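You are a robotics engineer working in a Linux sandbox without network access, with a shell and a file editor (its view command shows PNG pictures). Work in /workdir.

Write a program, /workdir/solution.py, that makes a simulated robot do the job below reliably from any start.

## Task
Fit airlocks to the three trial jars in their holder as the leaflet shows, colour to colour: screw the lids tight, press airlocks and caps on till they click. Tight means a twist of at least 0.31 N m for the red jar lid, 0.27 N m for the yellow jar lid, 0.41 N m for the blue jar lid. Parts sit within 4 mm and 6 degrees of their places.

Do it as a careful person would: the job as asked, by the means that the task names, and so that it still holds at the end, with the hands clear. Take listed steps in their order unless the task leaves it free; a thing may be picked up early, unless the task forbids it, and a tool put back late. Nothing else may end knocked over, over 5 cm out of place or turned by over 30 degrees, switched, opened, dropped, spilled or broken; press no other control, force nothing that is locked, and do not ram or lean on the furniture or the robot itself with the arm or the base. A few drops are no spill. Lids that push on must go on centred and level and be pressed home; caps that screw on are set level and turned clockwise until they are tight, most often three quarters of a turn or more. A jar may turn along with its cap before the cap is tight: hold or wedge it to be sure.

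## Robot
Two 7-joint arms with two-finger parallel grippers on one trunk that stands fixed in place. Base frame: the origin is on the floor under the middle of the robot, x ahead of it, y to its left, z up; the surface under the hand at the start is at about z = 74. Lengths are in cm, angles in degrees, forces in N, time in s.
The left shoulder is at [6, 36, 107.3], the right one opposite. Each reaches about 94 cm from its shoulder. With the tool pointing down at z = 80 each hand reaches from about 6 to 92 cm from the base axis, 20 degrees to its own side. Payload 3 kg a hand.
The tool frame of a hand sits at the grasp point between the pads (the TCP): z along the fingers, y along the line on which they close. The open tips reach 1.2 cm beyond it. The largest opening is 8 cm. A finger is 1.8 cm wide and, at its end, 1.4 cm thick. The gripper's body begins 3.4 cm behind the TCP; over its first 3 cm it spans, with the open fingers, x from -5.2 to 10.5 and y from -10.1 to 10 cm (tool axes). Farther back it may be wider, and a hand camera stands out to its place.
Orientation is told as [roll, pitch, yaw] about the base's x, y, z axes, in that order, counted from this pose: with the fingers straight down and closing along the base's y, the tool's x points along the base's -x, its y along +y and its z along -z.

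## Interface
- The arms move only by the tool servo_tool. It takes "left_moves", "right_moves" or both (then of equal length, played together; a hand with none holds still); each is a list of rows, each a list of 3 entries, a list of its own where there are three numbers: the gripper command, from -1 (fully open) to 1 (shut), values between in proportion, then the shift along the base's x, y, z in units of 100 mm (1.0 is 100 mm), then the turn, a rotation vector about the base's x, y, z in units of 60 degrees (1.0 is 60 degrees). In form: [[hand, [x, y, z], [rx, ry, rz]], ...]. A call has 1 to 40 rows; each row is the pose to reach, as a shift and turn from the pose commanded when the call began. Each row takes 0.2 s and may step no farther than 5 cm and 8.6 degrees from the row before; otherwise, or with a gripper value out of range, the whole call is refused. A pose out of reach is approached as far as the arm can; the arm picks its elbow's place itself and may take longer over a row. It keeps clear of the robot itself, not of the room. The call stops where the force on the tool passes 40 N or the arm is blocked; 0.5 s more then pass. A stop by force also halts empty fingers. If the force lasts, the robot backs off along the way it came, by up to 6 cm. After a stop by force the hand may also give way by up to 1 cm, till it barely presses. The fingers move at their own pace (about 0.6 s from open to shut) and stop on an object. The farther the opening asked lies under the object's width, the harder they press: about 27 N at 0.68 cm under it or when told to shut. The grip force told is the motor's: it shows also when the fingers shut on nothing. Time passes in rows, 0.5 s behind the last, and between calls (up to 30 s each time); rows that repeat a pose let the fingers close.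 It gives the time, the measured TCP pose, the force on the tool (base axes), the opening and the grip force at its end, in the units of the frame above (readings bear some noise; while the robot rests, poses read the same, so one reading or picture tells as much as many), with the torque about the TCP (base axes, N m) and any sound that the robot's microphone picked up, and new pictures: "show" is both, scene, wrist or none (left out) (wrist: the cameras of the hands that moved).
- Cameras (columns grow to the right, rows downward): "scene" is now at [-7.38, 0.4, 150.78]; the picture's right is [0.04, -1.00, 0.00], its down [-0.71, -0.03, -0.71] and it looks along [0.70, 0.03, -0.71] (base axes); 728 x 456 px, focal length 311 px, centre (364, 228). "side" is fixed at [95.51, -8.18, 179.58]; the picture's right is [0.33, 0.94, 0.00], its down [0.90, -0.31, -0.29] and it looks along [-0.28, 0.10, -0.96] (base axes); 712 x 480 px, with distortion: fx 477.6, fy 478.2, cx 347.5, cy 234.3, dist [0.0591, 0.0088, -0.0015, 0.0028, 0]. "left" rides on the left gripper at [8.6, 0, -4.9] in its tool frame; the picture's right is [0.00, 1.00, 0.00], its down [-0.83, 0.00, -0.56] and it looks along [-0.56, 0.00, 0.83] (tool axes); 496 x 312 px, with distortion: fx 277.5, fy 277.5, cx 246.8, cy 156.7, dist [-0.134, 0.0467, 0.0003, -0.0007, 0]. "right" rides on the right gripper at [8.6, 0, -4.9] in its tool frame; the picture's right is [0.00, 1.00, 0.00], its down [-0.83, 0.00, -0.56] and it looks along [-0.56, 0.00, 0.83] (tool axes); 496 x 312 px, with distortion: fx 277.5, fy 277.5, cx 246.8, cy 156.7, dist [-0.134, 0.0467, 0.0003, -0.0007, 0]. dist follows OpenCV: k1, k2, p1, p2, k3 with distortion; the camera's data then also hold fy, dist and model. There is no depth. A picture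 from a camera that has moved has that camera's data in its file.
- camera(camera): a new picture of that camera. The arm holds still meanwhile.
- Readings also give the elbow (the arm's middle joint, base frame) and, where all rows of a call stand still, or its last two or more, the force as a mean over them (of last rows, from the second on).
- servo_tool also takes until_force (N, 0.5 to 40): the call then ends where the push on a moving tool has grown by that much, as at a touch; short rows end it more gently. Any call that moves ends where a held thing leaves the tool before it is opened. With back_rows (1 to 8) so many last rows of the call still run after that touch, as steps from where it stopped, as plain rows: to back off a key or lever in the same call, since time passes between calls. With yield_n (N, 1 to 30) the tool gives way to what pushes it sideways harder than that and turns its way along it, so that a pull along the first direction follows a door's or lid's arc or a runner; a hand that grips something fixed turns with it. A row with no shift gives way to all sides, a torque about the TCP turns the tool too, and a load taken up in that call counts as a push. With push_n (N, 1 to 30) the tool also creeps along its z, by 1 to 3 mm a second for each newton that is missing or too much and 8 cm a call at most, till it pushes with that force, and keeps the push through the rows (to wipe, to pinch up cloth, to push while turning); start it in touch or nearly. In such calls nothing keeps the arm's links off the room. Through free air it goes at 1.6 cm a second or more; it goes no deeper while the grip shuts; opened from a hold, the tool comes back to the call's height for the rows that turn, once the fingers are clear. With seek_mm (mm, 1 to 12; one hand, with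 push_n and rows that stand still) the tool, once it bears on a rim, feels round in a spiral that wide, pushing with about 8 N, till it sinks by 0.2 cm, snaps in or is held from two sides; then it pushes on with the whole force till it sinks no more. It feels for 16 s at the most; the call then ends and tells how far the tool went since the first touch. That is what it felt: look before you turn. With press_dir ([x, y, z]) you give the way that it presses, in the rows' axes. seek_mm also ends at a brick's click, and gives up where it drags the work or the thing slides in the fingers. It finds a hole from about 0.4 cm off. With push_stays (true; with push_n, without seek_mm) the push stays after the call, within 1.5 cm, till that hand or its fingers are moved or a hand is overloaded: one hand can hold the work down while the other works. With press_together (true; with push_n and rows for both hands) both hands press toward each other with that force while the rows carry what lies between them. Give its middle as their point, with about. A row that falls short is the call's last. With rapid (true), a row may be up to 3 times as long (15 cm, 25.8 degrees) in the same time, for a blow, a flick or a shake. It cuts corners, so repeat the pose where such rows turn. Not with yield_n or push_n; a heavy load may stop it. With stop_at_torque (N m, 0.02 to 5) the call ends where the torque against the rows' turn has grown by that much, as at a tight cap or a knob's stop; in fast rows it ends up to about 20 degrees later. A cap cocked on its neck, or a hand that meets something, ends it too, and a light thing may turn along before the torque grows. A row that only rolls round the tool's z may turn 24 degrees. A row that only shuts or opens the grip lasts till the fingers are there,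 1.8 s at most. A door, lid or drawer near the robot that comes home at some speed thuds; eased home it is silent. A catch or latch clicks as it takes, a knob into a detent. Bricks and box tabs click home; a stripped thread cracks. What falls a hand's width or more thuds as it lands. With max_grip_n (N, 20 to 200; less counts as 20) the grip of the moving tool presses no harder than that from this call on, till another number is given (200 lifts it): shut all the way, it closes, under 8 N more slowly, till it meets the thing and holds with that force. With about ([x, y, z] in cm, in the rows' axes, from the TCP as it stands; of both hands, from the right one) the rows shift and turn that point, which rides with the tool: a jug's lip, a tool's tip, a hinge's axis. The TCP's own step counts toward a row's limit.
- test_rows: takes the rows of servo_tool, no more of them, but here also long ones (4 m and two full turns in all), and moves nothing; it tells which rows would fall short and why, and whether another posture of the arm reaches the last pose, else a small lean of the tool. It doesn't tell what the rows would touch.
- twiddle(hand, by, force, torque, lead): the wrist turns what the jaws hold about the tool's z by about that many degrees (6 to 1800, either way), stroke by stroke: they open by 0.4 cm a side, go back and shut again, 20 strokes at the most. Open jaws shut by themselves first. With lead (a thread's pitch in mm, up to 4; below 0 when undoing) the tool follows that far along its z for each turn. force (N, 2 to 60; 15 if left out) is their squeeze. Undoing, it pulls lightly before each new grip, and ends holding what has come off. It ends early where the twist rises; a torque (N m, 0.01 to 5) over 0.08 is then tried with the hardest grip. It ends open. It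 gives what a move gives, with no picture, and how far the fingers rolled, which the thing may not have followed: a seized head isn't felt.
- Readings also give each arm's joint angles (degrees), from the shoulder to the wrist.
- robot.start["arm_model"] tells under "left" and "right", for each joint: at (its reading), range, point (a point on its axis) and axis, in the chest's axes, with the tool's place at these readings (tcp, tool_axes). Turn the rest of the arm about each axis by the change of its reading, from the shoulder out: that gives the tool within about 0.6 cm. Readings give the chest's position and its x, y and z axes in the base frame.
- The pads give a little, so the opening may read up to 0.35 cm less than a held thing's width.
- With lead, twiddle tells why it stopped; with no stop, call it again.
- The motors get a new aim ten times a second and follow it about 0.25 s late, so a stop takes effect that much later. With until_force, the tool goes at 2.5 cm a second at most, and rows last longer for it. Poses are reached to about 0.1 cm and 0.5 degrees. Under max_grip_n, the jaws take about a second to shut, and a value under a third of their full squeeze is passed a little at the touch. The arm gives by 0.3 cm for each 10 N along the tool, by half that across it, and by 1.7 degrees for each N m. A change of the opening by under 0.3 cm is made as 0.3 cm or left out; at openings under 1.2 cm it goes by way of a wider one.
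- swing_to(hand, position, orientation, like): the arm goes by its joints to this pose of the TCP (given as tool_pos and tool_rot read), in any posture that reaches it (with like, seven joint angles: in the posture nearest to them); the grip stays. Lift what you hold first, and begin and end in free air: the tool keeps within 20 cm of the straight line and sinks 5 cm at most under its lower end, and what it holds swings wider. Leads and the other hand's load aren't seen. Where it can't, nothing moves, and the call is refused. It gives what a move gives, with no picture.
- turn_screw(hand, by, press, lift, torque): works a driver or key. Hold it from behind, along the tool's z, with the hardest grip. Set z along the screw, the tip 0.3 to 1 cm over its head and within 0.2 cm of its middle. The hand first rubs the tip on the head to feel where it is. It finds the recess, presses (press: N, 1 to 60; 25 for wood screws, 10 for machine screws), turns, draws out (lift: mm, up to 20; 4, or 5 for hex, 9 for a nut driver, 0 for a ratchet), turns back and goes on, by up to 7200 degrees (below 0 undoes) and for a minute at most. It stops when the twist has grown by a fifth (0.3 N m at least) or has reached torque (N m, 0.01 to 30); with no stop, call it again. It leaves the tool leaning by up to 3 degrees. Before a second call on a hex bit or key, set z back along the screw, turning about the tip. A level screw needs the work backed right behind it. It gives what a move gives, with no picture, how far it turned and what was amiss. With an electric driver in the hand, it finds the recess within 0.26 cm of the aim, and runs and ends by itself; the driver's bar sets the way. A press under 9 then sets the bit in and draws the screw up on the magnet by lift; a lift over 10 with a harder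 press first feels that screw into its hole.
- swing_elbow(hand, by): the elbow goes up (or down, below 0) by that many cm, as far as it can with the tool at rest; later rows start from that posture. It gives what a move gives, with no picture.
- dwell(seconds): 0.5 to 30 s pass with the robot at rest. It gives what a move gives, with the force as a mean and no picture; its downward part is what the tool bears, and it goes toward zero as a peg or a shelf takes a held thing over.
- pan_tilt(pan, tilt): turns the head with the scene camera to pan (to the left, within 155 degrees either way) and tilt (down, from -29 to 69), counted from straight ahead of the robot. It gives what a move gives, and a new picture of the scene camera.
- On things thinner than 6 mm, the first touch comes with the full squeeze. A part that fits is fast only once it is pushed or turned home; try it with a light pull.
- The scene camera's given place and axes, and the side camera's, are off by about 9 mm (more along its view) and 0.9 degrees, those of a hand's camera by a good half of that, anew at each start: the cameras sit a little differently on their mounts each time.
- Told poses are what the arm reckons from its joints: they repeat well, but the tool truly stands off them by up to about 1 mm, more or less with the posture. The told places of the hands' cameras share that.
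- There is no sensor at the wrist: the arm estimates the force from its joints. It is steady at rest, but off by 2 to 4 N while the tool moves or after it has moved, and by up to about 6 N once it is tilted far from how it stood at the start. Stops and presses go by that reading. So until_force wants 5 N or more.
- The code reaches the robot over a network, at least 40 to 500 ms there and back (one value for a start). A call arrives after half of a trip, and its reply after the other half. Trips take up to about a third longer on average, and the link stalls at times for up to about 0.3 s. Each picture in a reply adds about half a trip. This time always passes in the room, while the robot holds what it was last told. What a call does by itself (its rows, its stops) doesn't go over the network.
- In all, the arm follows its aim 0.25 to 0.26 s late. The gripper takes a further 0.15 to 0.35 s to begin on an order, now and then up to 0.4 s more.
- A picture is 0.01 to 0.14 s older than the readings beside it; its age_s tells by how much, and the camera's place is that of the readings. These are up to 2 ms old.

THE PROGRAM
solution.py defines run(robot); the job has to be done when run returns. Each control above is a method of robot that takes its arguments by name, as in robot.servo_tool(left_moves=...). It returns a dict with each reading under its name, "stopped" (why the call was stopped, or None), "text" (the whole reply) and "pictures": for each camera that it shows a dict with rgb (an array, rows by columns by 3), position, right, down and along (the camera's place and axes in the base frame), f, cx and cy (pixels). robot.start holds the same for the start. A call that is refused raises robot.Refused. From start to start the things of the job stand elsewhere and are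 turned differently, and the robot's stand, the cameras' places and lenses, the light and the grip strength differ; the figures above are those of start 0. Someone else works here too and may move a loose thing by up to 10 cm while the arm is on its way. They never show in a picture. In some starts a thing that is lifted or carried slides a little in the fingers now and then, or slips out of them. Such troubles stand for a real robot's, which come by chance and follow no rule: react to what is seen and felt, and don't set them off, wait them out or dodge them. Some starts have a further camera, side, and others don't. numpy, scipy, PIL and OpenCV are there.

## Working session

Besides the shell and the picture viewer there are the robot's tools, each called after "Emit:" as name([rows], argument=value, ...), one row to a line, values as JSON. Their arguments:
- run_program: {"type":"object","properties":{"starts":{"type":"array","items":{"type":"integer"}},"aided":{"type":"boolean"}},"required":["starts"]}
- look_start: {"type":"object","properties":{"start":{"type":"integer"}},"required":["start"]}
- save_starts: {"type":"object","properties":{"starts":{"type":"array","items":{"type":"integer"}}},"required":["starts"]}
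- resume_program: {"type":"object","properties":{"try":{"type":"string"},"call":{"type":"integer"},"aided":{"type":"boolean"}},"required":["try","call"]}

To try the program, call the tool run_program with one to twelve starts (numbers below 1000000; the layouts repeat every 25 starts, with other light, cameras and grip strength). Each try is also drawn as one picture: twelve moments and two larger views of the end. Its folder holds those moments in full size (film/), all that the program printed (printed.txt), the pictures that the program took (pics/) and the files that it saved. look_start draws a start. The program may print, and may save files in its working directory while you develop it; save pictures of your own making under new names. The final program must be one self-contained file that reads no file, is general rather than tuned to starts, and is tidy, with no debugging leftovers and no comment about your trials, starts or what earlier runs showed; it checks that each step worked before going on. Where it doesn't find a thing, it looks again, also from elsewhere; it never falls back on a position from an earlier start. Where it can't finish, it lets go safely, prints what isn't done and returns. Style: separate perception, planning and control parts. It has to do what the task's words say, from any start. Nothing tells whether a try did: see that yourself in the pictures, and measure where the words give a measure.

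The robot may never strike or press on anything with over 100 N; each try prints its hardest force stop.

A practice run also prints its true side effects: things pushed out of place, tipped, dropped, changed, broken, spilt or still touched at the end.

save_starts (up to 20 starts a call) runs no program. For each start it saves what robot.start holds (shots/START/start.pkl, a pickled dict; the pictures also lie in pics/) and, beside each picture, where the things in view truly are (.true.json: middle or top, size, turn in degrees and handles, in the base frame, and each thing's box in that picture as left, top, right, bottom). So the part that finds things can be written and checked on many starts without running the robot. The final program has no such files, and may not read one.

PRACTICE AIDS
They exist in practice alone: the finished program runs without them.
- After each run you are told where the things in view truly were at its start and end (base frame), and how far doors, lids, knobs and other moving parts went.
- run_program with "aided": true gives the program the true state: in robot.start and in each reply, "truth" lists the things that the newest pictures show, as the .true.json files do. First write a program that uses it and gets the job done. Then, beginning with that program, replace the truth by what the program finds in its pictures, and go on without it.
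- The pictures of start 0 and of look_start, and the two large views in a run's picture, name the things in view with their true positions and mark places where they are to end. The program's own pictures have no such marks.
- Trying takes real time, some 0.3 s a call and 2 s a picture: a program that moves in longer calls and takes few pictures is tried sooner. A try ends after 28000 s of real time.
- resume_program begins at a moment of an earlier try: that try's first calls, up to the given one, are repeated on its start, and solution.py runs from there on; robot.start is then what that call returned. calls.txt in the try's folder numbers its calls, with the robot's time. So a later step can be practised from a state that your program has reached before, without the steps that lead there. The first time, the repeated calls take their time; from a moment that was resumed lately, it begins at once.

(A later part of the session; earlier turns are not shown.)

```bash
cd /workdir && wc -l src/*.py && cat /tmp/a.txt | tail -40
```

```text
    93 src/0_base.py
   233 src/1_kit.py
   104 src/2_view.py
   161 src/3_fit.py
   356 src/4_see.py
   182 src/5_room.py
   292 src/6_plan.py
   159 src/7_control.py
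   127 src/8_cell.py
   438 src/9_job.py
  2145 total
run017: seek_mm did NOT find grommet from 0.36/0.5/0.75 offset (16 s each) -> use vision + own tapping. Disturbance: yellow cap was moved 7.5cm while hand approached it.
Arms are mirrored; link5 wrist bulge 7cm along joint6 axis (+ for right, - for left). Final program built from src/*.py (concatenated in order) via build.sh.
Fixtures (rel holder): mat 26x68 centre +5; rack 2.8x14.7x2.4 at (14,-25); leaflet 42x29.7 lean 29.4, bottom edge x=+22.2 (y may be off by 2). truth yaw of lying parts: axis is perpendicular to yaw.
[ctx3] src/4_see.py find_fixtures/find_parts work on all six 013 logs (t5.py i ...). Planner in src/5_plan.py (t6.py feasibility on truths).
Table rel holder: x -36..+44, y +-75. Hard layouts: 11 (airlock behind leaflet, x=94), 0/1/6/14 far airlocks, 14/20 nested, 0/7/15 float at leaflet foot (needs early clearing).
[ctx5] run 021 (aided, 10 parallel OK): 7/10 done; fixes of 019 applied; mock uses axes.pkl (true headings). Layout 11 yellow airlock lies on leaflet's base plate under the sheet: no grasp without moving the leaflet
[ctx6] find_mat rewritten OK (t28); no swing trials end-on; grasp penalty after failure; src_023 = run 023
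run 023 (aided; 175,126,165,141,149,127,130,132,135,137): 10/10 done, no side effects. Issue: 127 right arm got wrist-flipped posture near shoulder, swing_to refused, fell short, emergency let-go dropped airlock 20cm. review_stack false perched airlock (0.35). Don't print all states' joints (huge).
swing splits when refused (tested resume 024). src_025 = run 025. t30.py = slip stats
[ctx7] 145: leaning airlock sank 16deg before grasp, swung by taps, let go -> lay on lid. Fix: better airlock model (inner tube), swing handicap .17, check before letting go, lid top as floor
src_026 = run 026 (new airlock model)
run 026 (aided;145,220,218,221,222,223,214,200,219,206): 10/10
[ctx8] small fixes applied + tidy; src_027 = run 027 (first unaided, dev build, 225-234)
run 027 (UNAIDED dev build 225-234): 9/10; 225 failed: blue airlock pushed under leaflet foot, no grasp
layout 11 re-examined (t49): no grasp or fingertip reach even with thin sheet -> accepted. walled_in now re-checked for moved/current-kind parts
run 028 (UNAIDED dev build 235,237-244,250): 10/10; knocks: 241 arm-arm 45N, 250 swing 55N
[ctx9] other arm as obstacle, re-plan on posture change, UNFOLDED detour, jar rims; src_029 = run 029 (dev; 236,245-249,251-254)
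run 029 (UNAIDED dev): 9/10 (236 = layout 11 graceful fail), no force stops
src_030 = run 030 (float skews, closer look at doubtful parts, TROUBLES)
```

```bash
cd /workdir && cat src/4_see.py
```

```text
# ======================================================================== perception: finding things

LEVEL = dict(shift=(5, 5, 0.002), tilt=(0.01, 0.01, 20))
SEATED = dict(shift=(0.2, 0.2, 0.02), tilt=0.4)
LIKELY, SURE = 0.33, 0.58  # ratings
HOLLOW = 0.22  # the hollowness from which a float's end is its open one
STANDING, LYING = np.eye(3)[None], turn(UP, np.arange(0, 360, 10)) @ turn(Y, 90)
SEED_HEIGHTS = {CAP: (0.8, 1.8), LID: (1.2, 2.2), JAR: (2.8, 3.8), AIRLOCK: (1.6, 2.6, 3.4), FLOAT: (1.0, 1.8, 2.6)}


def upright_rots(low, high, step):
    return turn(UP, np.arange(low, high + 1e-6, step))


def best_pose(shape, rots, centres, views, gap):
    scores = contrast(shape, rots, centres, views, gap)
    k, m = np.unravel_index(scores.argmax(), scores.shape)
    return Thing(shape, centres[k], rots[m], scores[k, m])


def find_fixture(views, tone, size, height, area, rots, window):
    """A box that stands on the table with its middle at a height, somewhere in an area."""
    def near(seed, rots, steps):
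        thing = best_pose(block(tone, size, min(max(size) / 12, 2.0)), rots, seed + grid(steps, steps, [0]), views, 1.0)
        thing.shape = block(tone, size)
        fit([(thing, views, belief(**LEVEL))], (3, 2, 1, 0.5, 0.3))
        thing.rating = rate(thing, views)
        return thing

    points = np.c_[area, np.full(len(area), height)]
    seeds = peaks(points, vote(views, tone, points, window)[0], 0.25, 7, 6)
    found = sorted((near(seed, rots, np.arange(-5, 5.1)) for seed in seeds), key=lambda thing: -thing.rating)
    found += [near(thing.centre, thing.rot[None], np.arange(-10, 10.1, 0.7)) for thing in found[:2]]
    return max(found, key=lambda thing: thing.rating, default=None)


def measure_cast(camera, views, holder):
    """Sets a camera's colour cast from the grey mat round the holder."""
    points = holder.world(grid(np.arange(-6, 16), np.arange(-29, 30), [-HOLDER_SIZE[2] / 2]))
    points = points[np.any(np.abs(holder.local(points)) > HOLDER_SIZE / 2 + 4, 1)]
    samples = []
    for view in views:
        columns, rows = np.int32(view.project(points[view.shows(points)])).T
        samples.append(np.stack(view.chroma()[:2], -1)[rows, columns])
        vars(view).pop("tones", None)
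    camera.cast = np.clip(camera.cast + np.median(np.concatenate(samples), 0), -0.25, 0.25)


def calibrate(holder, views):
    """Finds the holder's exact pose and how the hands' cameras sit, from the holder and the fingers."""
    cameras = list({id(view.camera): view.camera for view in views}.values())
    for camera in cameras:
        camera.offset = np.zeros(6)
        measure_cast(camera, [view for view in views if view.camera is camera], holder)
    fit([(holder, views, belief(**LEVEL))], (4, 2))
    close = [view.from_tool() for view in views]
    for view in close:
        view.clear = np.full_like(view.rgb[..., 0], 255)
    shape = holder_shape()
    holder.shape = shape[shape.point[:, 2] > HOLDER_SIZE[2] / 2 - 0.01]
    pads = Thing(pad_shape(views[0].opening), np.zeros(3), np.eye(3))
    fit([(holder, views, belief(**LEVEL))], (1.5, 1, 0.6, 0.4), cameras)
    fit([(holder, views, belief(**LEVEL)), (pads, close, belief(1e-4, 1e-3))], (0.35, 0.25, 0.2), cameras)
    for view in views:
        vars(view).pop("clear", None)
    holder.rating = rate(holder, views)


def find_mat(views, holder):
    """The dark mat that the holder stands on."""
    steps, play, shape = np.arange(-60, 60, 0.5), (MAT_SIZE - HOLDER_SIZE) / 2, block("mat", MAT_SIZE)
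    dark = vote(views, "mat", holder.world(grid(steps, steps, [-HOLDER_SIZE[2] / 2])))[0]
    dark = np.uint8(255 * dark).reshape(len(steps), -1).T
    rim = shape[shape.point[:, 2] > 0.4 * MAT_SIZE[2]]
    poses = grid(np.arange(-play[0], play[0]), np.arange(-play[1], play[1]), np.arange(-16, 17, 2))
    inside, outside = (placed(rim.point + side * rim.outward, poses * [1, 1, 0], turn(UP, poses[:, 2]))[..., :2]
                       for side in (-1, 1))
    scores = (View.sample(dark, 2 * (inside - steps[0])) - View.sample(dark, 2 * (outside - steps[0]))).mean(1)
    mats = [Thing(shape, np.r_[holder.world(pose)[:2], TABLE + MAT_SIZE[2] / 2], holder.rot @ turn(UP, pose[2]))
            for pose in peaks(poses, scores, -1, 2.5, 5)]
    return best_fit([(mat, belief(**LEVEL), 0) for mat in mats], views)


@dataclass
class Bench:
    """What is known of the workplace."""
    holder: Thing
    mat: Thing
    rack: Thing
    leaflet: Thing
    loose: list = field(default_factory=list)
    ghosts: list = field(default_factory=list)  # parts that a closer look didn't bear out
    stacks: dict = field(default_factory=lambda: {colour: [] for colour in COLOURS})

    @property
    def parts(self):
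        return sum(self.stacks.values(), self.loose)

    @property
    def blocks(self):
        return (self.holder, HOLDER_SIZE), (self.rack, RACK_SIZE)

    def seat(self, kind, colour):
        """A part as it will stand once it is fitted to the stack of a colour."""
        hole, stack = self.holder.world(HOLES[colour]), self.stacks[colour]
        middle = stack[0].centre if stack else hole
        return Part.at(kind, "white" if kind is FLOAT else colour, np.r_[middle[:2], hole[2] + SEATS[kind]], UP)

    def floors(self, point, doubt=0.0):
        """The heights of what a thing near a point may lie on."""
        mat, holder = (np.min(size[:2] / 2 - np.abs(thing.local(point)[:2]))
                       for thing, size in ((self.mat, MAT_SIZE), (self.holder, HOLDER_SIZE)))
        levels = TABLE + np.cumsum([0, MAT_SIZE[2], HOLDER_SIZE[2]])
        return levels[[mat < doubt, mat >= -doubt and holder < doubt, holder >= -doubt]]

    def settled(self, part):
        """A part as it comes to rest, if it is let go about level and just over its floor."""
        axis = unit(part.axis * (UP if abs(part.axis[2]) > 0.7 else 1 - UP))
        centre = np.r_[part.centre[:2], self.floors(part.centre)[0] + part.kind.reach_down(axis[2])]
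        if angle_between(axis, part.axis) > 12 or abs(centre[2] - part.centre[2]) > 0.8:
            return part
        return replace(part, centre=centre, rot=shortest_turn(part.axis, axis) @ part.rot)

    def mistrust(self, part):
        """How much a pose is rated down for lying where its like has been seen wrongly."""
        return 0.1 * sum(ghost.kind is part.kind and ghost.distance(part.centre) < 0.5 for ghost in self.ghosts)

    def free(self, points, parts):
        """Which points lie in no fixture and none of the parts, and not behind the leaflet."""
        sheet = self.leaflet.local(points)
        free = (sheet[:, 0] < -0.6) | (np.abs(sheet[:, 1]) > LEAFLET_SIZE[1] / 2 + 0.3)
        free &= np.any(np.abs(self.holder.local(points)) > HOLDER_SIZE / 2 + 0.2, 1)
        for part in parts:
            free &= part.distance(points) > 0.6
        return free


def find_fixtures(views, holder):
    """The bench, or None if one of its fixtures isn't made out."""
    area = holder.centre + grid(np.arange(-25, 45), np.arange(-50, 50), [0])
    area = area[np.any(np.abs(holder.local(area)) > HOLDER_SIZE / 2 + 3, 1), :2]
    rack = find_fixture(views, "wood", RACK_SIZE, TABLE + 2.2, area, upright_rots(-90, 90, 10), 2.5)
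    leaning = upright_rots(-45, 45, 5) @ turn(Y, LEAFLET_LEAN)
    leaflet = find_fixture(views, "white", LEAFLET_SIZE, TABLE + 13.05, area, leaning, 15)
    fixtures = find_mat(views, holder), rack, leaflet
    return Bench(holder, *fixtures) if all(thing and thing.rating > 0.3 for thing in fixtures) else None


def nearest_views(views, point, count=8):
    showing = [view for view in views if view.shows(point[None])[0]]
    return sorted(showing, key=lambda view: np.linalg.norm(view.position - point))[:count]


def rests(kind, bench, point):
    """The ways to rest flat near a point: (rotations, height of the middle)."""
    floors = bench.floors(point, 1.5)
    ways = [(STANDING, floor + kind.half) for floor in floors if kind is not AIRLOCK]
    ways += [(LYING, floor + kind.widest) for floor in floors if kind.half > kind.widest]
    if kind is AIRLOCK and np.all(np.abs(bench.rack.local(point)[:2]) < RACK_SIZE[:2] / 2 + 2):
        ways.append((STANDING, TABLE + 5.3))  # with its stem in the rack
    return [(rots, z) for rots, z in ways if kind is JAR or abs(z + kind.anchor * rots[0, 2, 2] - point[2]) < 2.2]


def guess_poses(kind, colour, seed, bench, views):
    """Likely poses of a part whose colour lies at the seed, each with the belief in it."""
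    shape, guesses = kind.shape(colour, 0.7).moved(-kind.anchor * UP), []
    steps = np.linspace(-1, 1, 9) * (2.4 if kind is JAR else 1.2)
    for rots, z in rests(kind, bench, seed):
        centres = grid(seed[0] + steps, seed[1] + steps, [z + kind.anchor * rots[0, 2, 2]])
        guesses.append((best_pose(shape, rots, centres, views, 0.3), belief((1, 1, 0.01), (0.05, 0.05, 20))))
    axes = directions(240, -0.45) if kind is AIRLOCK else directions(80, 0)
    rots, centres = np.array([frame_along(axis) for axis in axes]), seed + grid(*[[-0.6, 0, 0.6]] * 3)
    lowest = centres[:, 2:] - kind.anchor * axes[:, 2] - kind.reach_down(axes[:, 2])
    floors = bench.floors(seed, kind.half + 2)
    scores = contrast(shape, rots, centres, views, 0.3) - 0.15 * np.abs(lowest - np.clip(lowest, floors[0], floors[-1]))
    for axis in peaks(axes, scores.max(0), -1, 0.6, 3 if kind is AIRLOCK else 1):
        k = np.argmax(axes @ axis)
        guesses.append((Thing(shape, centres[scores[:, k].argmax()], rots[k]), belief(1, 15)))
    guesses = [(Part.at(kind, colour, pose.centre - kind.anchor * pose.rot[:, 2], pose.rot[:, 2]), firm)
               for pose, firm in guesses]
    return guesses + [(part.flipped(), firm) for part, firm in guesses if kind is JAR and part.axis[2] < 0.5]


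def explain(kind, colour, seed, bench, views):
    """Poses that might explain the pictures at a seed. Those that float or sink are rated down."""
    views = nearest_views(views, seed)
    for guess, firm in guess_poses(kind, colour, seed, bench, views):
        part = best_fit([(guess, firm, 0)], views)
        lowest = part.centre[2] - kind.reach_down(part.axis[2])
        gap = min(abs(lowest - floor) for floor in bench.floors(part.centre, kind.half + 1))
        part.rating -= 0 if firm[2, 2] > 10 else 0.03 + min(0.15 * gap, 0.12)
        part.rating -= bench.mistrust(part)
        yield part


def candidates(bench, views, kind, colour, count, area):
    """Poses for parts of one sort, from the patches of their colour that no known part accounts for."""
    points = np.concatenate([np.c_[area, np.full(len(area), TABLE + z)] for z in SEED_HEIGHTS[kind]])
    points[np.all(np.abs(bench.holder.local(points)[:, :2]) < HOLDER_SIZE[:2] / 2, 1), 2] += HOLDER_SIZE[2]
    points = points[bench.free(points, bench.parts)]
    known = [part.hull(0.3) for part in bench.parts if part.colour == colour]
    known += [bench.holder.world(hole + DOT + circles([(0, 1.2)])) for hole in HOLES.values()]
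    rest = [view.without(known) for view in views]
    inner, shown = vote(rest, colour, points, kind.patch)
    patch = (inner - vote(rest, colour, points, 2.2 * kind.patch)[0]) * (shown >= 2)
    found = []
    for seed in peaks(points, patch, 0.02, 2.5, 30 if kind is FLOAT else 8):
        sure = [part for part in found if part.rating > SURE]
        if len(peaks(np.array([part.centre for part in sure]), np.ones(len(sure)), 0, 2, count)) == count:
            break
        if bench.free(seed[None], sure)[0]:
            found += explain(kind, colour, seed, bench, rest)
    return found


def find_parts(bench, views, wanted, area):
    """The parts of the wanted (kind, colour)s that lie in an area; they are added to the bench."""
    missing, found = list(wanted), []
    for kind in SEED_HEIGHTS:
        colours = [colour for sort, colour in wanted if sort is kind]
        pool = [part for colour in dict.fromkeys(colours)
                for part in candidates(bench, views, kind, colour, colours.count(colour), area)]
        for part in sorted(pool, key=lambda part: -part.rating):
            apart = all(other.distance(part.along(kind.half / 4)) > 0.3 for other in bench.parts)
            if (kind, part.colour) in missing and part.seen and apart and bench.free(part.centre[None], [])[0]:
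                missing.remove((kind, part.colour))
                found.append(part)
                bench.loose.append(part)
    return found


def unconfused(bench, part, view):
    """A view without the things that may hide a loose part or be taken for it."""
    far = np.linalg.norm(part.centre - view.position)
    hulls = [other.hull() for other in bench.parts if other is not part
             and (other.kind is part.kind is FLOAT or np.linalg.norm(other.centre - view.position) < far - 2)]
    for thing, size in bench.blocks:
        eye, middle = thing.local(np.array([view.position, part.centre]))
        if not np.any((eye * middle > 0) & (np.minimum(abs(eye), abs(middle)) > size / 2)):
            hulls.append(thing.world(corners(-size / 2, size / 2)))
    return view.without(hulls)


def see_resting(part, view):
    """A part on the bench, as a close view shows it. It may have rolled or been pushed a little."""
    level, steps = belief((0.5, 0.5, 0.01), (0.1, 0.1, 10)), np.arange(-4, 4.1, 0.4)
    moved = best_pose(part.kind.shape(part.colour, 0.7), upright_rots(-20, 20, 10) @ part.rot,
                      part.centre + grid(steps, steps, [0]), [view], 0.3)
    starts = [(part, 0), (replace(part, centre=moved.centre, rot=moved.rot), 0.05)]
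    if part.kind in (JAR, AIRLOCK) and abs(part.axis[2]) < 0.7:
        starts.append((part.flipped(), 0.12))
    trials = [(start, level, handicap) for start, handicap in starts] + [(part, belief(0.5, 8), 0.15)]
    if part.kind is AIRLOCK and 0.08 < abs(part.axis[2]) < 0.95:  # it leans, and may have sunk
        hinge = unit(np.cross(UP, part.axis)) * np.sign(part.axis[2])
        trials += [(replace(start, centre=start.centre - 0.05 * degrees * UP, rot=turn(hinge, degrees) @ start.rot),
                    belief(0.5, 8), 0.1) for start, _ in starts[:2] for degrees in (6, 14)]
    return best_fit(trials, [view])


def see_held(held, view):
    """A part between the fingers, in the tool's frame. Only a clear sight makes it count as slid or swung."""
    down = unit(-view.tool[1][2] * [1, 0, 1] + 1e-6)
    starts = [(0, slide, 1.5, 0.25) for slide in (0, 0.7, 1.4, 2.2, 3)]
    end_on = abs(held.axis @ unit(held.centre - LENS))
    if end_on < 0.85:  # beyond that a swing can't be told; it shows best on a long part seen from its side
        handicap = 0.17 if held.kind is AIRLOCK and end_on < 0.7 else 0.35
        starts += [(swing, slide, 8, handicap) for swing, slide in product((0, -14, 14, -32, 32, -52, 52), (0, 1))]
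    trials = [(replace(held, centre=turn(Y, swing) @ held.centre + slide * down, rot=turn(Y, swing) @ held.rot),
               belief((0.4, 0.04, 0.4), (0.7, doubt, 0.7)), handicap) for swing, slide, doubt, handicap in starts]
    unmoved, views = (held, belief((0.05, 0.03, 0.05), 0.7), 0), [view.from_tool()]
    near = best_fit([unmoved], views)
    seen = near if near.rating > 0.75 else best_fit([unmoved] + trials, views)
    return seen if seen.rating > SURE else near if near.rating > LIKELY else held


def see_fitted(part, views):
    """A part of a stack, where it should sit."""
    return best_fit([(part, belief(**SEATED), 0)], nearest_views(views, part.centre))


def follow_base(bench, colour, view):
    """Updates what the next part of a stack goes on. False if the view shows that it isn't there."""
    stack = bench.stacks[colour]
    base, firm = bench.holder, belief((0.1, 0.1, 0.002), (0.01, 0.01, 0.2))
    if stack:
        parts = [part for part in stack if part.kind in (LID, AIRLOCK)] or stack
        first, *rest = (part.shape.moved(part.centre - stack[0].centre) for part in parts)
        base, sight = Thing(sum(rest, first), stack[0].centre, np.eye(3)), unit(parts[0].centre - view.position)
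        doubt, steep = 0.15 if rest else 0.3, np.clip(-1.5 * sight[2], 0.2, 1)  # a flat view tells little of distance
        firm = belief((steep * doubt, doubt, 0.02), 0.4, turn(UP, bearing(sight)))
    if view.shows(base.world(base.shape.point)).mean() < 0.2:
        return True
    seen = best_fit([(base, firm, 0)], [view])
    if seen.rating > LIKELY:
        for thing in stack or [base]:
            thing.centre = np.r_[seen.centre[:2], thing.centre[2]]
    return seen.rating > 0.2


def hollowness(part, view, end):
    """How hollow one end (1 or -1) of a float looks, by its shading; None if the view doesn't show it well."""
    def light(points):
        return np.log(view.sample(view.smooth, view.project(points)).mean(1) + 0.02)

    middle, normal = part.along(end * FLOAT.half), end * part.axis
    sight = unit(view.position - middle)
    aside = unit(np.cross(normal, sight) + 1e-6)
    face = np.array([np.cross(aside, normal), aside])
    rim, inner = (circles([(0, radius)], 24)[:, :2] for radius in (0.95, 0.55))
    shown = view.shows(middle + rim @ face) & view.shows(middle + inner @ face)
    if normal @ sight < 0.4 or shown.sum() < 14:
        return None
    rim, inner = rim[shown], inner[shown]
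    inside = light(middle + inner @ face)
    nearer, across = np.linalg.lstsq(np.c_[inner, np.ones(len(inner))], inside, rcond=None)[0][:2]
    return (np.mean(np.abs(light(middle + rim @ face) - inside)) + abs(across) - nearer) / 2


def closed_end_up(part, view):
    """A part with its axis toward its closed end, if it is a float, by all that has been seen of its ends."""
    for end in (1, -1) if part.kind is FLOAT else ():
        hollow = hollowness(part, view, end)
        if hollow is not None:
            part = replace(part, upright=part.upright + end * np.clip(1 - hollow / HOLLOW, -1.5, 1))
    return part.flipped() if part.upright < -0.3 else part


def follow_holder(bench, guess, views):
    """Finds the holder anew near a guess and takes the stacks along."""
    old, holder = bench.holder, replace(bench.holder, centre=guess.centre, rot=guess.rot)
    fit([(holder, views, belief(**LEVEL))], (3, 1.5, 0.6, 0.3))
    if rate(holder, views) > LIKELY:
        bench.holder = holder
        for part in sum(bench.stacks.values(), []):
            part.centre = holder.world(old.local(part.centre))


def review_stack(bench, colour, views):
    """Strikes off a stack's lid or jar if it has gone, and looks whether its next part has been left on it."""
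    stack = bench.stacks[colour]
    if len(nearest_views(views, bench.seat(LID, colour).centre)) < 3:
        return
    while stack and see_fitted(stack[:2][-1], views).rating < 0.3:
        del stack[len(stack[:2]) - 1:]
    for kind in list(SEATS)[len(stack):][:1]:
        seat, leans = bench.seat(kind, colour), ((0, 0), (0, 15), (120, 15), (240, 15))
        views, steps = nearest_views(views, seat.centre, 5), np.arange(-3, 3.1, 0.4)
        perched = [replace(seat, centre=seat.along(share * TOUCH[kind]), rot=turn(UP, heading) @ turn(Y, lean))
                   for share in (0.4, 1) for heading, lean in leans]
        if kind is AIRLOCK:  # it may also have toppled and lie on the lid
            lying = best_pose(seat.shape, LYING, seat.along(-0.7) + grid(steps, steps, [0]), views, 0.3)
            perched.append(replace(seat, centre=lying.centre, rot=lying.rot))
        part = best_fit([(seat, belief(**SEATED), 0)] + [(start, belief(0.6, 10), 0.05) for start in perched], views)
        if part.rating - bench.mistrust(part) > kind.likely + 0.04 and bench.free(part.centre[None], bench.loose)[0]:
            home = kind in (JAR, FLOAT) and np.linalg.norm(part.centre - seat.centre) < 0.5
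            (stack if home else bench.loose).append(seat if home else part)
```

```bash
cd /workdir && cat src/9_job.py
```

```text
# ======================================================================== control: handling the parts

ENTERED = {JAR: 0.7, LID: 0.85, AIRLOCK: 0.8, FLOAT: 0.5, CAP: 0.6}  # a part this near its seat has passed the rim
TAPS = np.vstack([np.zeros(3), circles([(0, 0.24)], 6)[[0, 3, 1, 4, 2, 5]]])
STROKE = 290  # of the wrist; two of them take a lid down its thread


def look_at_loose(bench, part, view, trust=0.0):
    """Updates a loose part from a close view; tells whether it lies about as it was thought to."""
    view = unconfused(bench, part, view)
    if view.shows(part.hull()).mean() < 0.35:
        return True
    seen = see_resting(part, view)
    shift = np.linalg.norm(seen.centre - part.centre)
    if seen.rating < (SURE + 0.1 * (shift > 2.5) if shift > 1.5 else part.kind.likely * (1 - trust * (shift < 0.4))):
        bench.loose.remove(part)
        bench.ghosts.append(part)
        raise Lost(f"the {part} isn't where it was", part.centre)
    seen = closed_end_up(seen, view)
    same = shift < 0.7 and angle_between(seen.axis, part.axis) < 12
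    part.centre, part.rot, part.upright = seen.centre, shortest_turn(part.axis, seen.axis) @ part.rot, seen.upright
    return same


def look_closer(cell, part):
    """Makes sure of a doubtful part. A float is looked at from its ends till it is clear which is which."""
    for view in cell.look_round(part.centre, bearing(part.axis) + np.array([0, 180]), 15, 14):
        look_at_loose(cell.bench, part, view)
        if part.upright > 0.4:
            return


def squared(held):
    """A part as the jaws leave it: if they close on its sides, it lies midway and flat between them."""
    if abs(held.axis[1]) > 0.6:
        return held
    spin = shortest_turn(held.axis, unit(held.axis * [1, 0, 1]))
    return replace(held, centre=spin @ held.centre * [1, 0, 1], rot=spin @ held.rot)


def take(cell, part, stance):
    """Grips a part and gives the arm; None where a closer look calls for another plan."""
    cell.arms[stance.side].open(stance.opening)
    arm = cell.stand_by(stance)
    position, rot = part.local(stance.position), part.rot.T @ stance.rot
    if not look_at_loose(cell.bench, part, arm.look(), trust=0.2):
        return None
    position, rot = part.world(position), part.rot @ rot
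    if cell.room(part).gap((arm.points @ rot.T + position)[None], 1)[0] < -0.15:
        return None
    stance = replace(stance, position=position, rot=rot, back=rot @ stance.rot.T @ stance.back)
    arm.move(stance.position + 0.6 * stance.back, stance.rot)
    cell.bench.loose.remove(part)
    try:
        if arm.feel(stance.position, 10) > 0.45:
            raise Mishap(f"the hand met something on its way to the {part}")
        arm.shut(stance.grasp.width)
    except Mishap as mishap:
        let_go(arm, stance)
        raise Lost(str(mishap), part.centre) from None
    arm.held, arm.source = squared(part.in_tool(arm.position, arm.rot)), stance
    return arm


def look_at_held(arm):
    view = arm.look()
    arm.held = see_held(arm.held, view)
    if arm.held.upright < 0.3:  # the hand's shadow makes this view the less telling one
        arm.held = closed_end_up(arm.held, view.from_tool())
    return view


def let_go(arm, stance):
    arm.open(stance.opening)
    arm.move(arm.position + stance.back)


def put_aside(cell, arm):
    """Sets the held part down on a free spot, else where it came from."""
    if arm.position[2] < TABLE + 22:
        arm.move(arm.position + 3 * UP)
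    look_at_held(arm)
    places = set_down(cell.bench, arm.held, arm.grasp)
    stance = best_stance({arm.side: arm.kinematics}, cell.room(), places) or arm.source
    cell.travel(arm, stance.position + 2.5 * UP, stance.rot, stance.joints)
    arm.feel(stance.position - 0.9 * UP, 6, 0.2)
    part = arm.load
    let_go(arm, stance)
    cell.bench.loose.append(cell.bench.settled(part))


def look_at_stack(cell, colour, view):
    if not follow_base(cell.bench, colour, view):
        raise Mishap(f"the {colour} stack isn't as it was left")


def wound_back(arm, stance):
    """The same stance with the wrist turned back as far as it goes, ready to screw a lid on."""
    joints = np.r_[stance.joints[:6], arm.kinematics.wound]
    spin = arm.kinematics.forward(joints)[1][0] @ stance.rot.T
    spin = shortest_turn(spin @ UP, UP) @ spin
    middle = stance.position + stance.rot @ arm.held.centre
    return replace(stance, position=middle + spin @ (stance.position - middle), rot=spin @ stance.rot, joints=joints)


def line_up(cell, arm, colour):
    """Brings the held part over its seat, by pictures that show both.

    Gives the stance that seats it, and how far over that stance it would meet a rim.
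    """
    kind, stance = arm.held.kind, None
    for _ in range(5):
        if not stance:
            places = at_seat(cell.bench.seat(kind, colour), arm.grasp)
            stance = best_stance({arm.side: arm.kinematics}, cell.room(), places)
            if not stance:
                raise Mishap(f"the {arm.held} can't be fitted as it is held")
            stance = wound_back(arm, stance) if kind is LID else stance
            cell.stand_by(stance)
            rise = (stance.position + stance.rot @ arm.held.centre - cell.bench.seat(kind, colour).centre)[2]
        look_at_stack(cell, colour, look_at_held(arm).without([arm.load.hull(0.1)]))
        tilt = angle_between(arm.load.axis, UP)
        rot = shortest_turn(arm.load.axis, UP) @ arm.rot
        position = cell.bench.seat(kind, colour).centre + rise * UP - rot @ arm.held.centre
        if tilt > 7 or np.linalg.norm(position - stance.position) > 1.0:
            stance = None
            continue
        settled = tilt < 2.5 and np.linalg.norm((position - arm.position)[:2]) < 0.3
        stance = replace(stance, position=position, rot=rot)
        if settled:
            return stance, TOUCH[kind] - rise
        arm.move(position + stance.back - UP, rot)
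    raise Mishap(f"the {arm.held} can't be lined up with its seat")


def lower_in(cell, arm, colour):
    """Lowers the held part into its seat, tapping round about where it meets a rim. Gives the stance."""
    kind = arm.held.kind
    if np.linalg.norm(arm.load.centre - cell.bench.seat(kind, colour).centre) < ENTERED[kind]:
        return arm.source
    arm.move(arm.position + 3 * UP)
    for spread in (1, 1.9):
        stance, touch = line_up(cell, arm, colour)
        for tap in TAPS[int(spread > 1):] * spread:
            arm.move(stance.position + tap + (touch + 0.45) * UP, stance.rot)
            arm.feel(stance.position + tap - (kind is not FLOAT) * 0.3 * UP, 7, 0.3)
            if arm.position[2] - stance.position[2] < ENTERED[kind]:
                return stance
            arm.move(np.r_[arm.position[:2], stance.position[2] + touch + 0.45])
        arm.move(stance.position + stance.back)
    raise Mishap(f"the {arm.held} doesn't go into its seat")


def screw_down(arm, seat):
    """Turns the held lid down its thread in two strokes, with a new grip wherever the old one won't do."""
    centred = replace(arm.held, centre=0.45 * UP)
    for _ in range(2):
        back = np.degrees(abs(arm.joints[6] - arm.kinematics.wound))
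        if back > 18 or np.linalg.norm(arm.held.centre[:2]) > 0.35:
            arm.open(7.4)
            arm.roll(-back)
            arm.move(seat.centre + 0.8 * UP)
            arm.shut(2 * LID.widest)
            arm.held = centred
        arm.roll(STROKE, push_n=9)


def press_home(cell, arm, part):
    """Presses on a part's top with the fingertips till it clicks, or bears the full push at its place."""
    tips = replace(across(part.kind, part.kind.half + 1.2, 0), width=2.0)
    stance = best_stance({arm.side: arm.kinematics}, cell.room(), at_seat(part, tips))
    if not stance:
        raise Mishap(f"the {part} can't be pressed home")
    arm.open(tips.width)
    cell.travel(arm, stance.position + 2.5 * UP, stance.rot, stance.joints)
    for force, step in ((8, 0.3), (22, 0.08), (30, 0.08)):
        if not cell.link.clicked:
            short = arm.feel(stance.position - 2 * UP, force, step)
    arm.move(stance.position + 3 * UP)
    if not cell.link.clicked and abs(short - 2) > 0.2:
        raise Lost(f"the {part} doesn't click", part.centre)


def check_fitted(cell, arm, colour):
    """Looks whether a stack's top part sits as it should; from above, where a first picture leaves a doubt."""
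    part = cell.bench.stacks[colour][-1]
    for view in chain([arm.look()], cell.look_round(part.centre, (0, 120, 240), -10, 17)):
        if see_fitted(part, [view]).seen:
            return look_at_stack(cell, colour, view)
    cell.bench.stacks[colour].pop()
    raise Lost(f"the {part} isn't seen in its place", part.centre)


def fit_held(cell, arm, colour):
    """Fits the held part to a stack."""
    kind, cell.link.clicked = arm.held.kind, False
    stance = lower_in(cell, arm, colour)
    seat = cell.bench.seat(kind, colour)
    if kind in (AIRLOCK, CAP) and not cell.link.clicked:
        arm.feel(arm.position - 1.6 * UP, 22, 0.08)
        if not cell.link.clicked and not see_fitted(seat, [arm.look()]).seen:
            raise Mishap(f"the {seat} sits askew")
    try:
        if kind is LID:
            screw_down(arm, seat)
    finally:
        let_go(arm, stance)
    if kind in (AIRLOCK, CAP) and not cell.link.clicked:
        press_home(cell, arm, seat)
    cell.bench.stacks[colour].append(seat)
    check_fitted(cell, arm, colour)


def twist_tight(upper, lower, lid, ahead):
    """Turns a lid in small steps against the hand that holds its jar, till both feel enough twist."""
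    def turned(degrees):
        return turn(UP, degrees) @ ahead @ tool_axes(180, 18)

    def twist():
        return (upper.read("moment")[2] - lower.read("moment")[2]) / 2

    position, need = lid.centre + 0.5 * UP, TIGHT[lid.colour]
    for _ in range(16):
        upper.move(position + 1.5 * UP, turned(20))
        if upper.feel(position, 10) > 0.4:
            raise Mishap(f"the hand met something on its way to the {lid}")
        upper.shut(2 * LID.widest)
        idle, felt = twist(), [0.0] * 6
        for degrees in range(15, -26, -5):
            upper.move(position, turned(degrees))
            felt.append(twist() - idle)
            if np.mean(felt[-2:]) > need + 0.15 or np.mean(felt[-6:]) > need + 0.05:
                return
        upper.open(7.4)
    raise Mishap(f"the {lid} doesn't get tight")


def tighten(cell, colour):
    """Tightens a lid with the hand on its side of the robot while the other one holds the jar."""
    lid, ahead = cell.bench.stacks[colour][-1], cell.bench.holder.rot
    upper, lower = sorted(cell.arms.values(), key=lambda arm: -SIDES[arm.side] * lid.centre[1])
    if lower.position[2] > lid.centre[2] + 3:
        cell.park(lower)
    for arm in (upper, lower):
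        arm.open(7.4)
    cell.travel(upper, lid.centre + 6.5 * UP, turn(UP, 20) @ ahead @ tool_axes(180, 18))
    look_at_stack(cell, colour, upper.look())
    before, grip = (lid.centre + ahead @ offset for offset in ([-10, 0, 0.5], [-0.7, 0, -2.5]))
    cell.travel(lower, before, ahead @ tool_axes(0, 90) @ HALF_ROLL)
    lower.move(grip - 4.5 * ahead[:, 0])
    try:
        if lower.feel(grip, 10) > 0.4:
            raise Mishap(f"the hand met something on its way to the {colour} jar")
        lower.shut(2 * JAR.widest)
        twist_tight(upper, lower, lid, ahead)
    finally:
        for arm in (upper, lower):
            arm.open(7.4)
        upper.move(upper.position + 6 * UP)
        lower.move(before)
    look_at_stack(cell, colour, upper.look())


# ======================================================================== the job

STEPS = (JAR, LID, "tighten", AIRLOCK, FLOAT, CAP)
PATIENCE = 5  # mishaps that one step of one stack may have
TROUBLES = (Mishap, ValueError, IndexError, cv2.error)  # a picture that can't be worked out is a mishap, too


class Job:
    """Takes the three stacks through the leaflet's steps, all of them through one step before the next."""

    def __init__(self, robot):
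        self.cell = Cell(robot)
        self.tight = set()  # lids
        self.mishaps = Counter()
        self.surveys = 0
        self.in_reach = set()  # parts that the stacks won't wall in

    @property
    def bench(self):
        return self.cell.bench

    def step_of(self, colour):
        stack = self.bench.stacks[colour] if self.bench else []
        return len(stack) + any(part in self.tight for part in stack)

    def open_steps(self):
        """The next step of each stack that is neither finished nor given up."""
        steps = {colour: self.step_of(colour) for colour in COLOURS}
        return {colour: step for colour, step in steps.items()
                if step < len(STEPS) and self.mishaps[colour, step] < PATIENCE}

    def missing(self):
        """The (kind, colour)s that are neither fitted nor known to lie somewhere."""
        kit = Counter((kind, "white" if kind is FLOAT else colour) for kind in SEATS for colour in COLOURS)
        return list((kit - Counter((part.kind, part.colour) for part in self.bench.parts)).elements())

    def find(self, views, area):
        """Looks for the missing parts in some pictures; tells whether none is missing any more."""
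        for part in find_parts(self.bench, views, self.missing(), area):
            unclear_float = part.kind is FLOAT and (abs(part.axis[2]) < 0.8 or part.rating < 0.7)
            if unclear_float or part.rating < part.kind.likely + 0.1:
                with suppress(Lost):
                    look_closer(self.cell, part)
        return not self.missing()

    def survey(self):
        """Looks at the whole bench, each time from somewhat other places, and farther afield for what is missing."""
        self.surveys += 1
        views = self.cell.survey(aside=(0, 14, -14)[(self.surveys - 1) % 3])
        area = self.bench.holder.world(grid(np.arange(-34, 38, 0.6), np.arange(-66, 66, 0.6), [0]))[:, :2]
        if not self.find(views, area):
            for spot in self.bench.holder.world(grid((-18, 16), (40, 12, -12, -40), [-2])):
                views += self.cell.look_round(spot, (0, 120, 240))
            self.find(views, area)

    def search_near(self, point):
        """Looks for the missing parts round a point, and then everywhere."""
        views, steps = list(self.cell.look_round(np.r_[point[:2], TABLE + 4], distance=30)), np.arange(-16, 16, 0.6)
        for colour in COLOURS:
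            if np.linalg.norm((self.bench.seat(JAR, colour).centre - point)[:2]) < 6:
                review_stack(self.bench, colour, views)
        if len(views) < 2 or not self.find(views, point[:2] + grid(steps, steps)):
            self.survey()

    def plan_move(self, parts):
        """The first of the parts that can be taken and put aside, and the stance for it."""
        for part in parts:
            stance = plan_taking(self.cell.models, self.cell.room(part), part, moving_grasps(part.kind),
                                 partial(set_down, self.bench, part))
            if stance:
                return part, stance, None
        return None

    def plan_fit(self, parts, colours):
        """The first of the parts that can be taken and fitted, the stance for it, and the stack that it goes to."""
        for part in parts:
            seats = {c: self.bench.seat(part.kind, c) for c in colours if part.colour in (c, "white")}
            colour = min(seats, key=lambda c: np.linalg.norm(seats[c].centre - part.centre))
            stance = plan_taking(self.cell.models, self.cell.room(part), part, fitting_grasps(part.kind),
                                 partial(at_seat, seats[colour]))
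            if stance:
                return part, stance, colour
        return None

    def endangered(self):
        """The parts on the bench that the growing stacks would wall in."""
        parts = [part for part in self.bench.loose if part.centre[2] < TABLE + 8 and part not in self.in_reach]
        self.in_reach.update(part for part in parts if not walled_in(self.cell.models, self.bench, part))
        return [part for part in parts if part not in self.in_reach]

    def plan(self, kind, colours):
        """What to take next, the stance for it, and the stack that it goes to (None: it is put aside)."""
        due = [part for part in self.bench.loose if part.kind is kind and part.colour in (*colours, "white")]
        due.sort(key=lambda part: (part.centre[2] < TABLE + 8, abs(part.axis[2]) > 0.95, -round(part.centre[2])))
        endangered = self.endangered()
        urgent = [part for part in due if part in endangered]
        neighbours = [other for other in self.bench.loose if other not in due
                      and any(np.linalg.norm(other.centre - part.centre) < 11 for part in due)]
        return (self.plan_move(part for part in endangered if part not in due)
                or self.plan_fit(urgent, colours) or self.plan_move(urgent)
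                or self.plan_fit(due, colours) or self.plan_move(due + neighbours))

    def carry(self, kind, colours):
        """Moves one part, to its stack or aside."""
        plan = self.plan(kind, colours)
        if not plan:
            raise Mishap(f"no {kind.name} for the {' or '.join(colours)} stack is found and in reach")
        part, stance, colour = plan
        self.working_on = [colour] if colour else colours
        self.in_reach.discard(part)
        arm = take(self.cell, part, stance)
        if arm and colour:
            stance.grasp.cost += 0.4  # so that another one is tried if this one fails
            fit_held(self.cell, arm, colour)
            stance.grasp.cost -= 0.4
            return
        if arm:
            put_aside(self.cell, arm)
        self.count_mishap(0.2)

    def count_mishap(self, weight=1.0):
        for colour in self.working_on:
            self.mishaps[colour, self.step_of(colour)] += weight

    def free_hands(self):
        """Puts down what the hands hold, and opens them."""
        for arm in self.cell.arms.values():
            with suppress(*TROUBLES):
                if arm.held:
                    put_aside(self.cell, arm)
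            with suppress(Mishap):
                if arm.held:
                    arm.feel(np.r_[arm.position[:2], TABLE], 10)
                arm.open()

    def work(self):
        search = self.survey
        while steps := self.open_steps():
            first = min(steps.values())
            colours = self.working_on = [colour for colour, step in steps.items() if step == first]
            try:
                if search:
                    search()
                    search = None
                elif STEPS[first] == "tighten":
                    self.working_on = colours[:1]
                    tighten(self.cell, colours[0])
                    self.tight.add(self.bench.stacks[colours[0]][-1])
                else:
                    self.carry(STEPS[first], colours)
            except TROUBLES as mishap:
                print(mishap)
                lost = isinstance(mishap, Lost)
                self.count_mishap(0.5 if lost else 1.0)
                self.free_hands()
                search = partial(self.search_near, mishap.place) if lost else self.survey

    def finish(self):
        self.free_hands()
        for arm in self.cell.arms.values():
            with suppress(Mishap):
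                self.cell.park(arm)
        for colour in COLOURS:
            left = [getattr(step, "name", "lid's tightening") for step in STEPS[self.step_of(colour):]]
            print(f"{colour} stack:", f"not done: {', '.join(left)}" if left else "done")


def run(robot):
    job = Job(robot)
    try:
        job.work()
    finally:
        job.finish()
```

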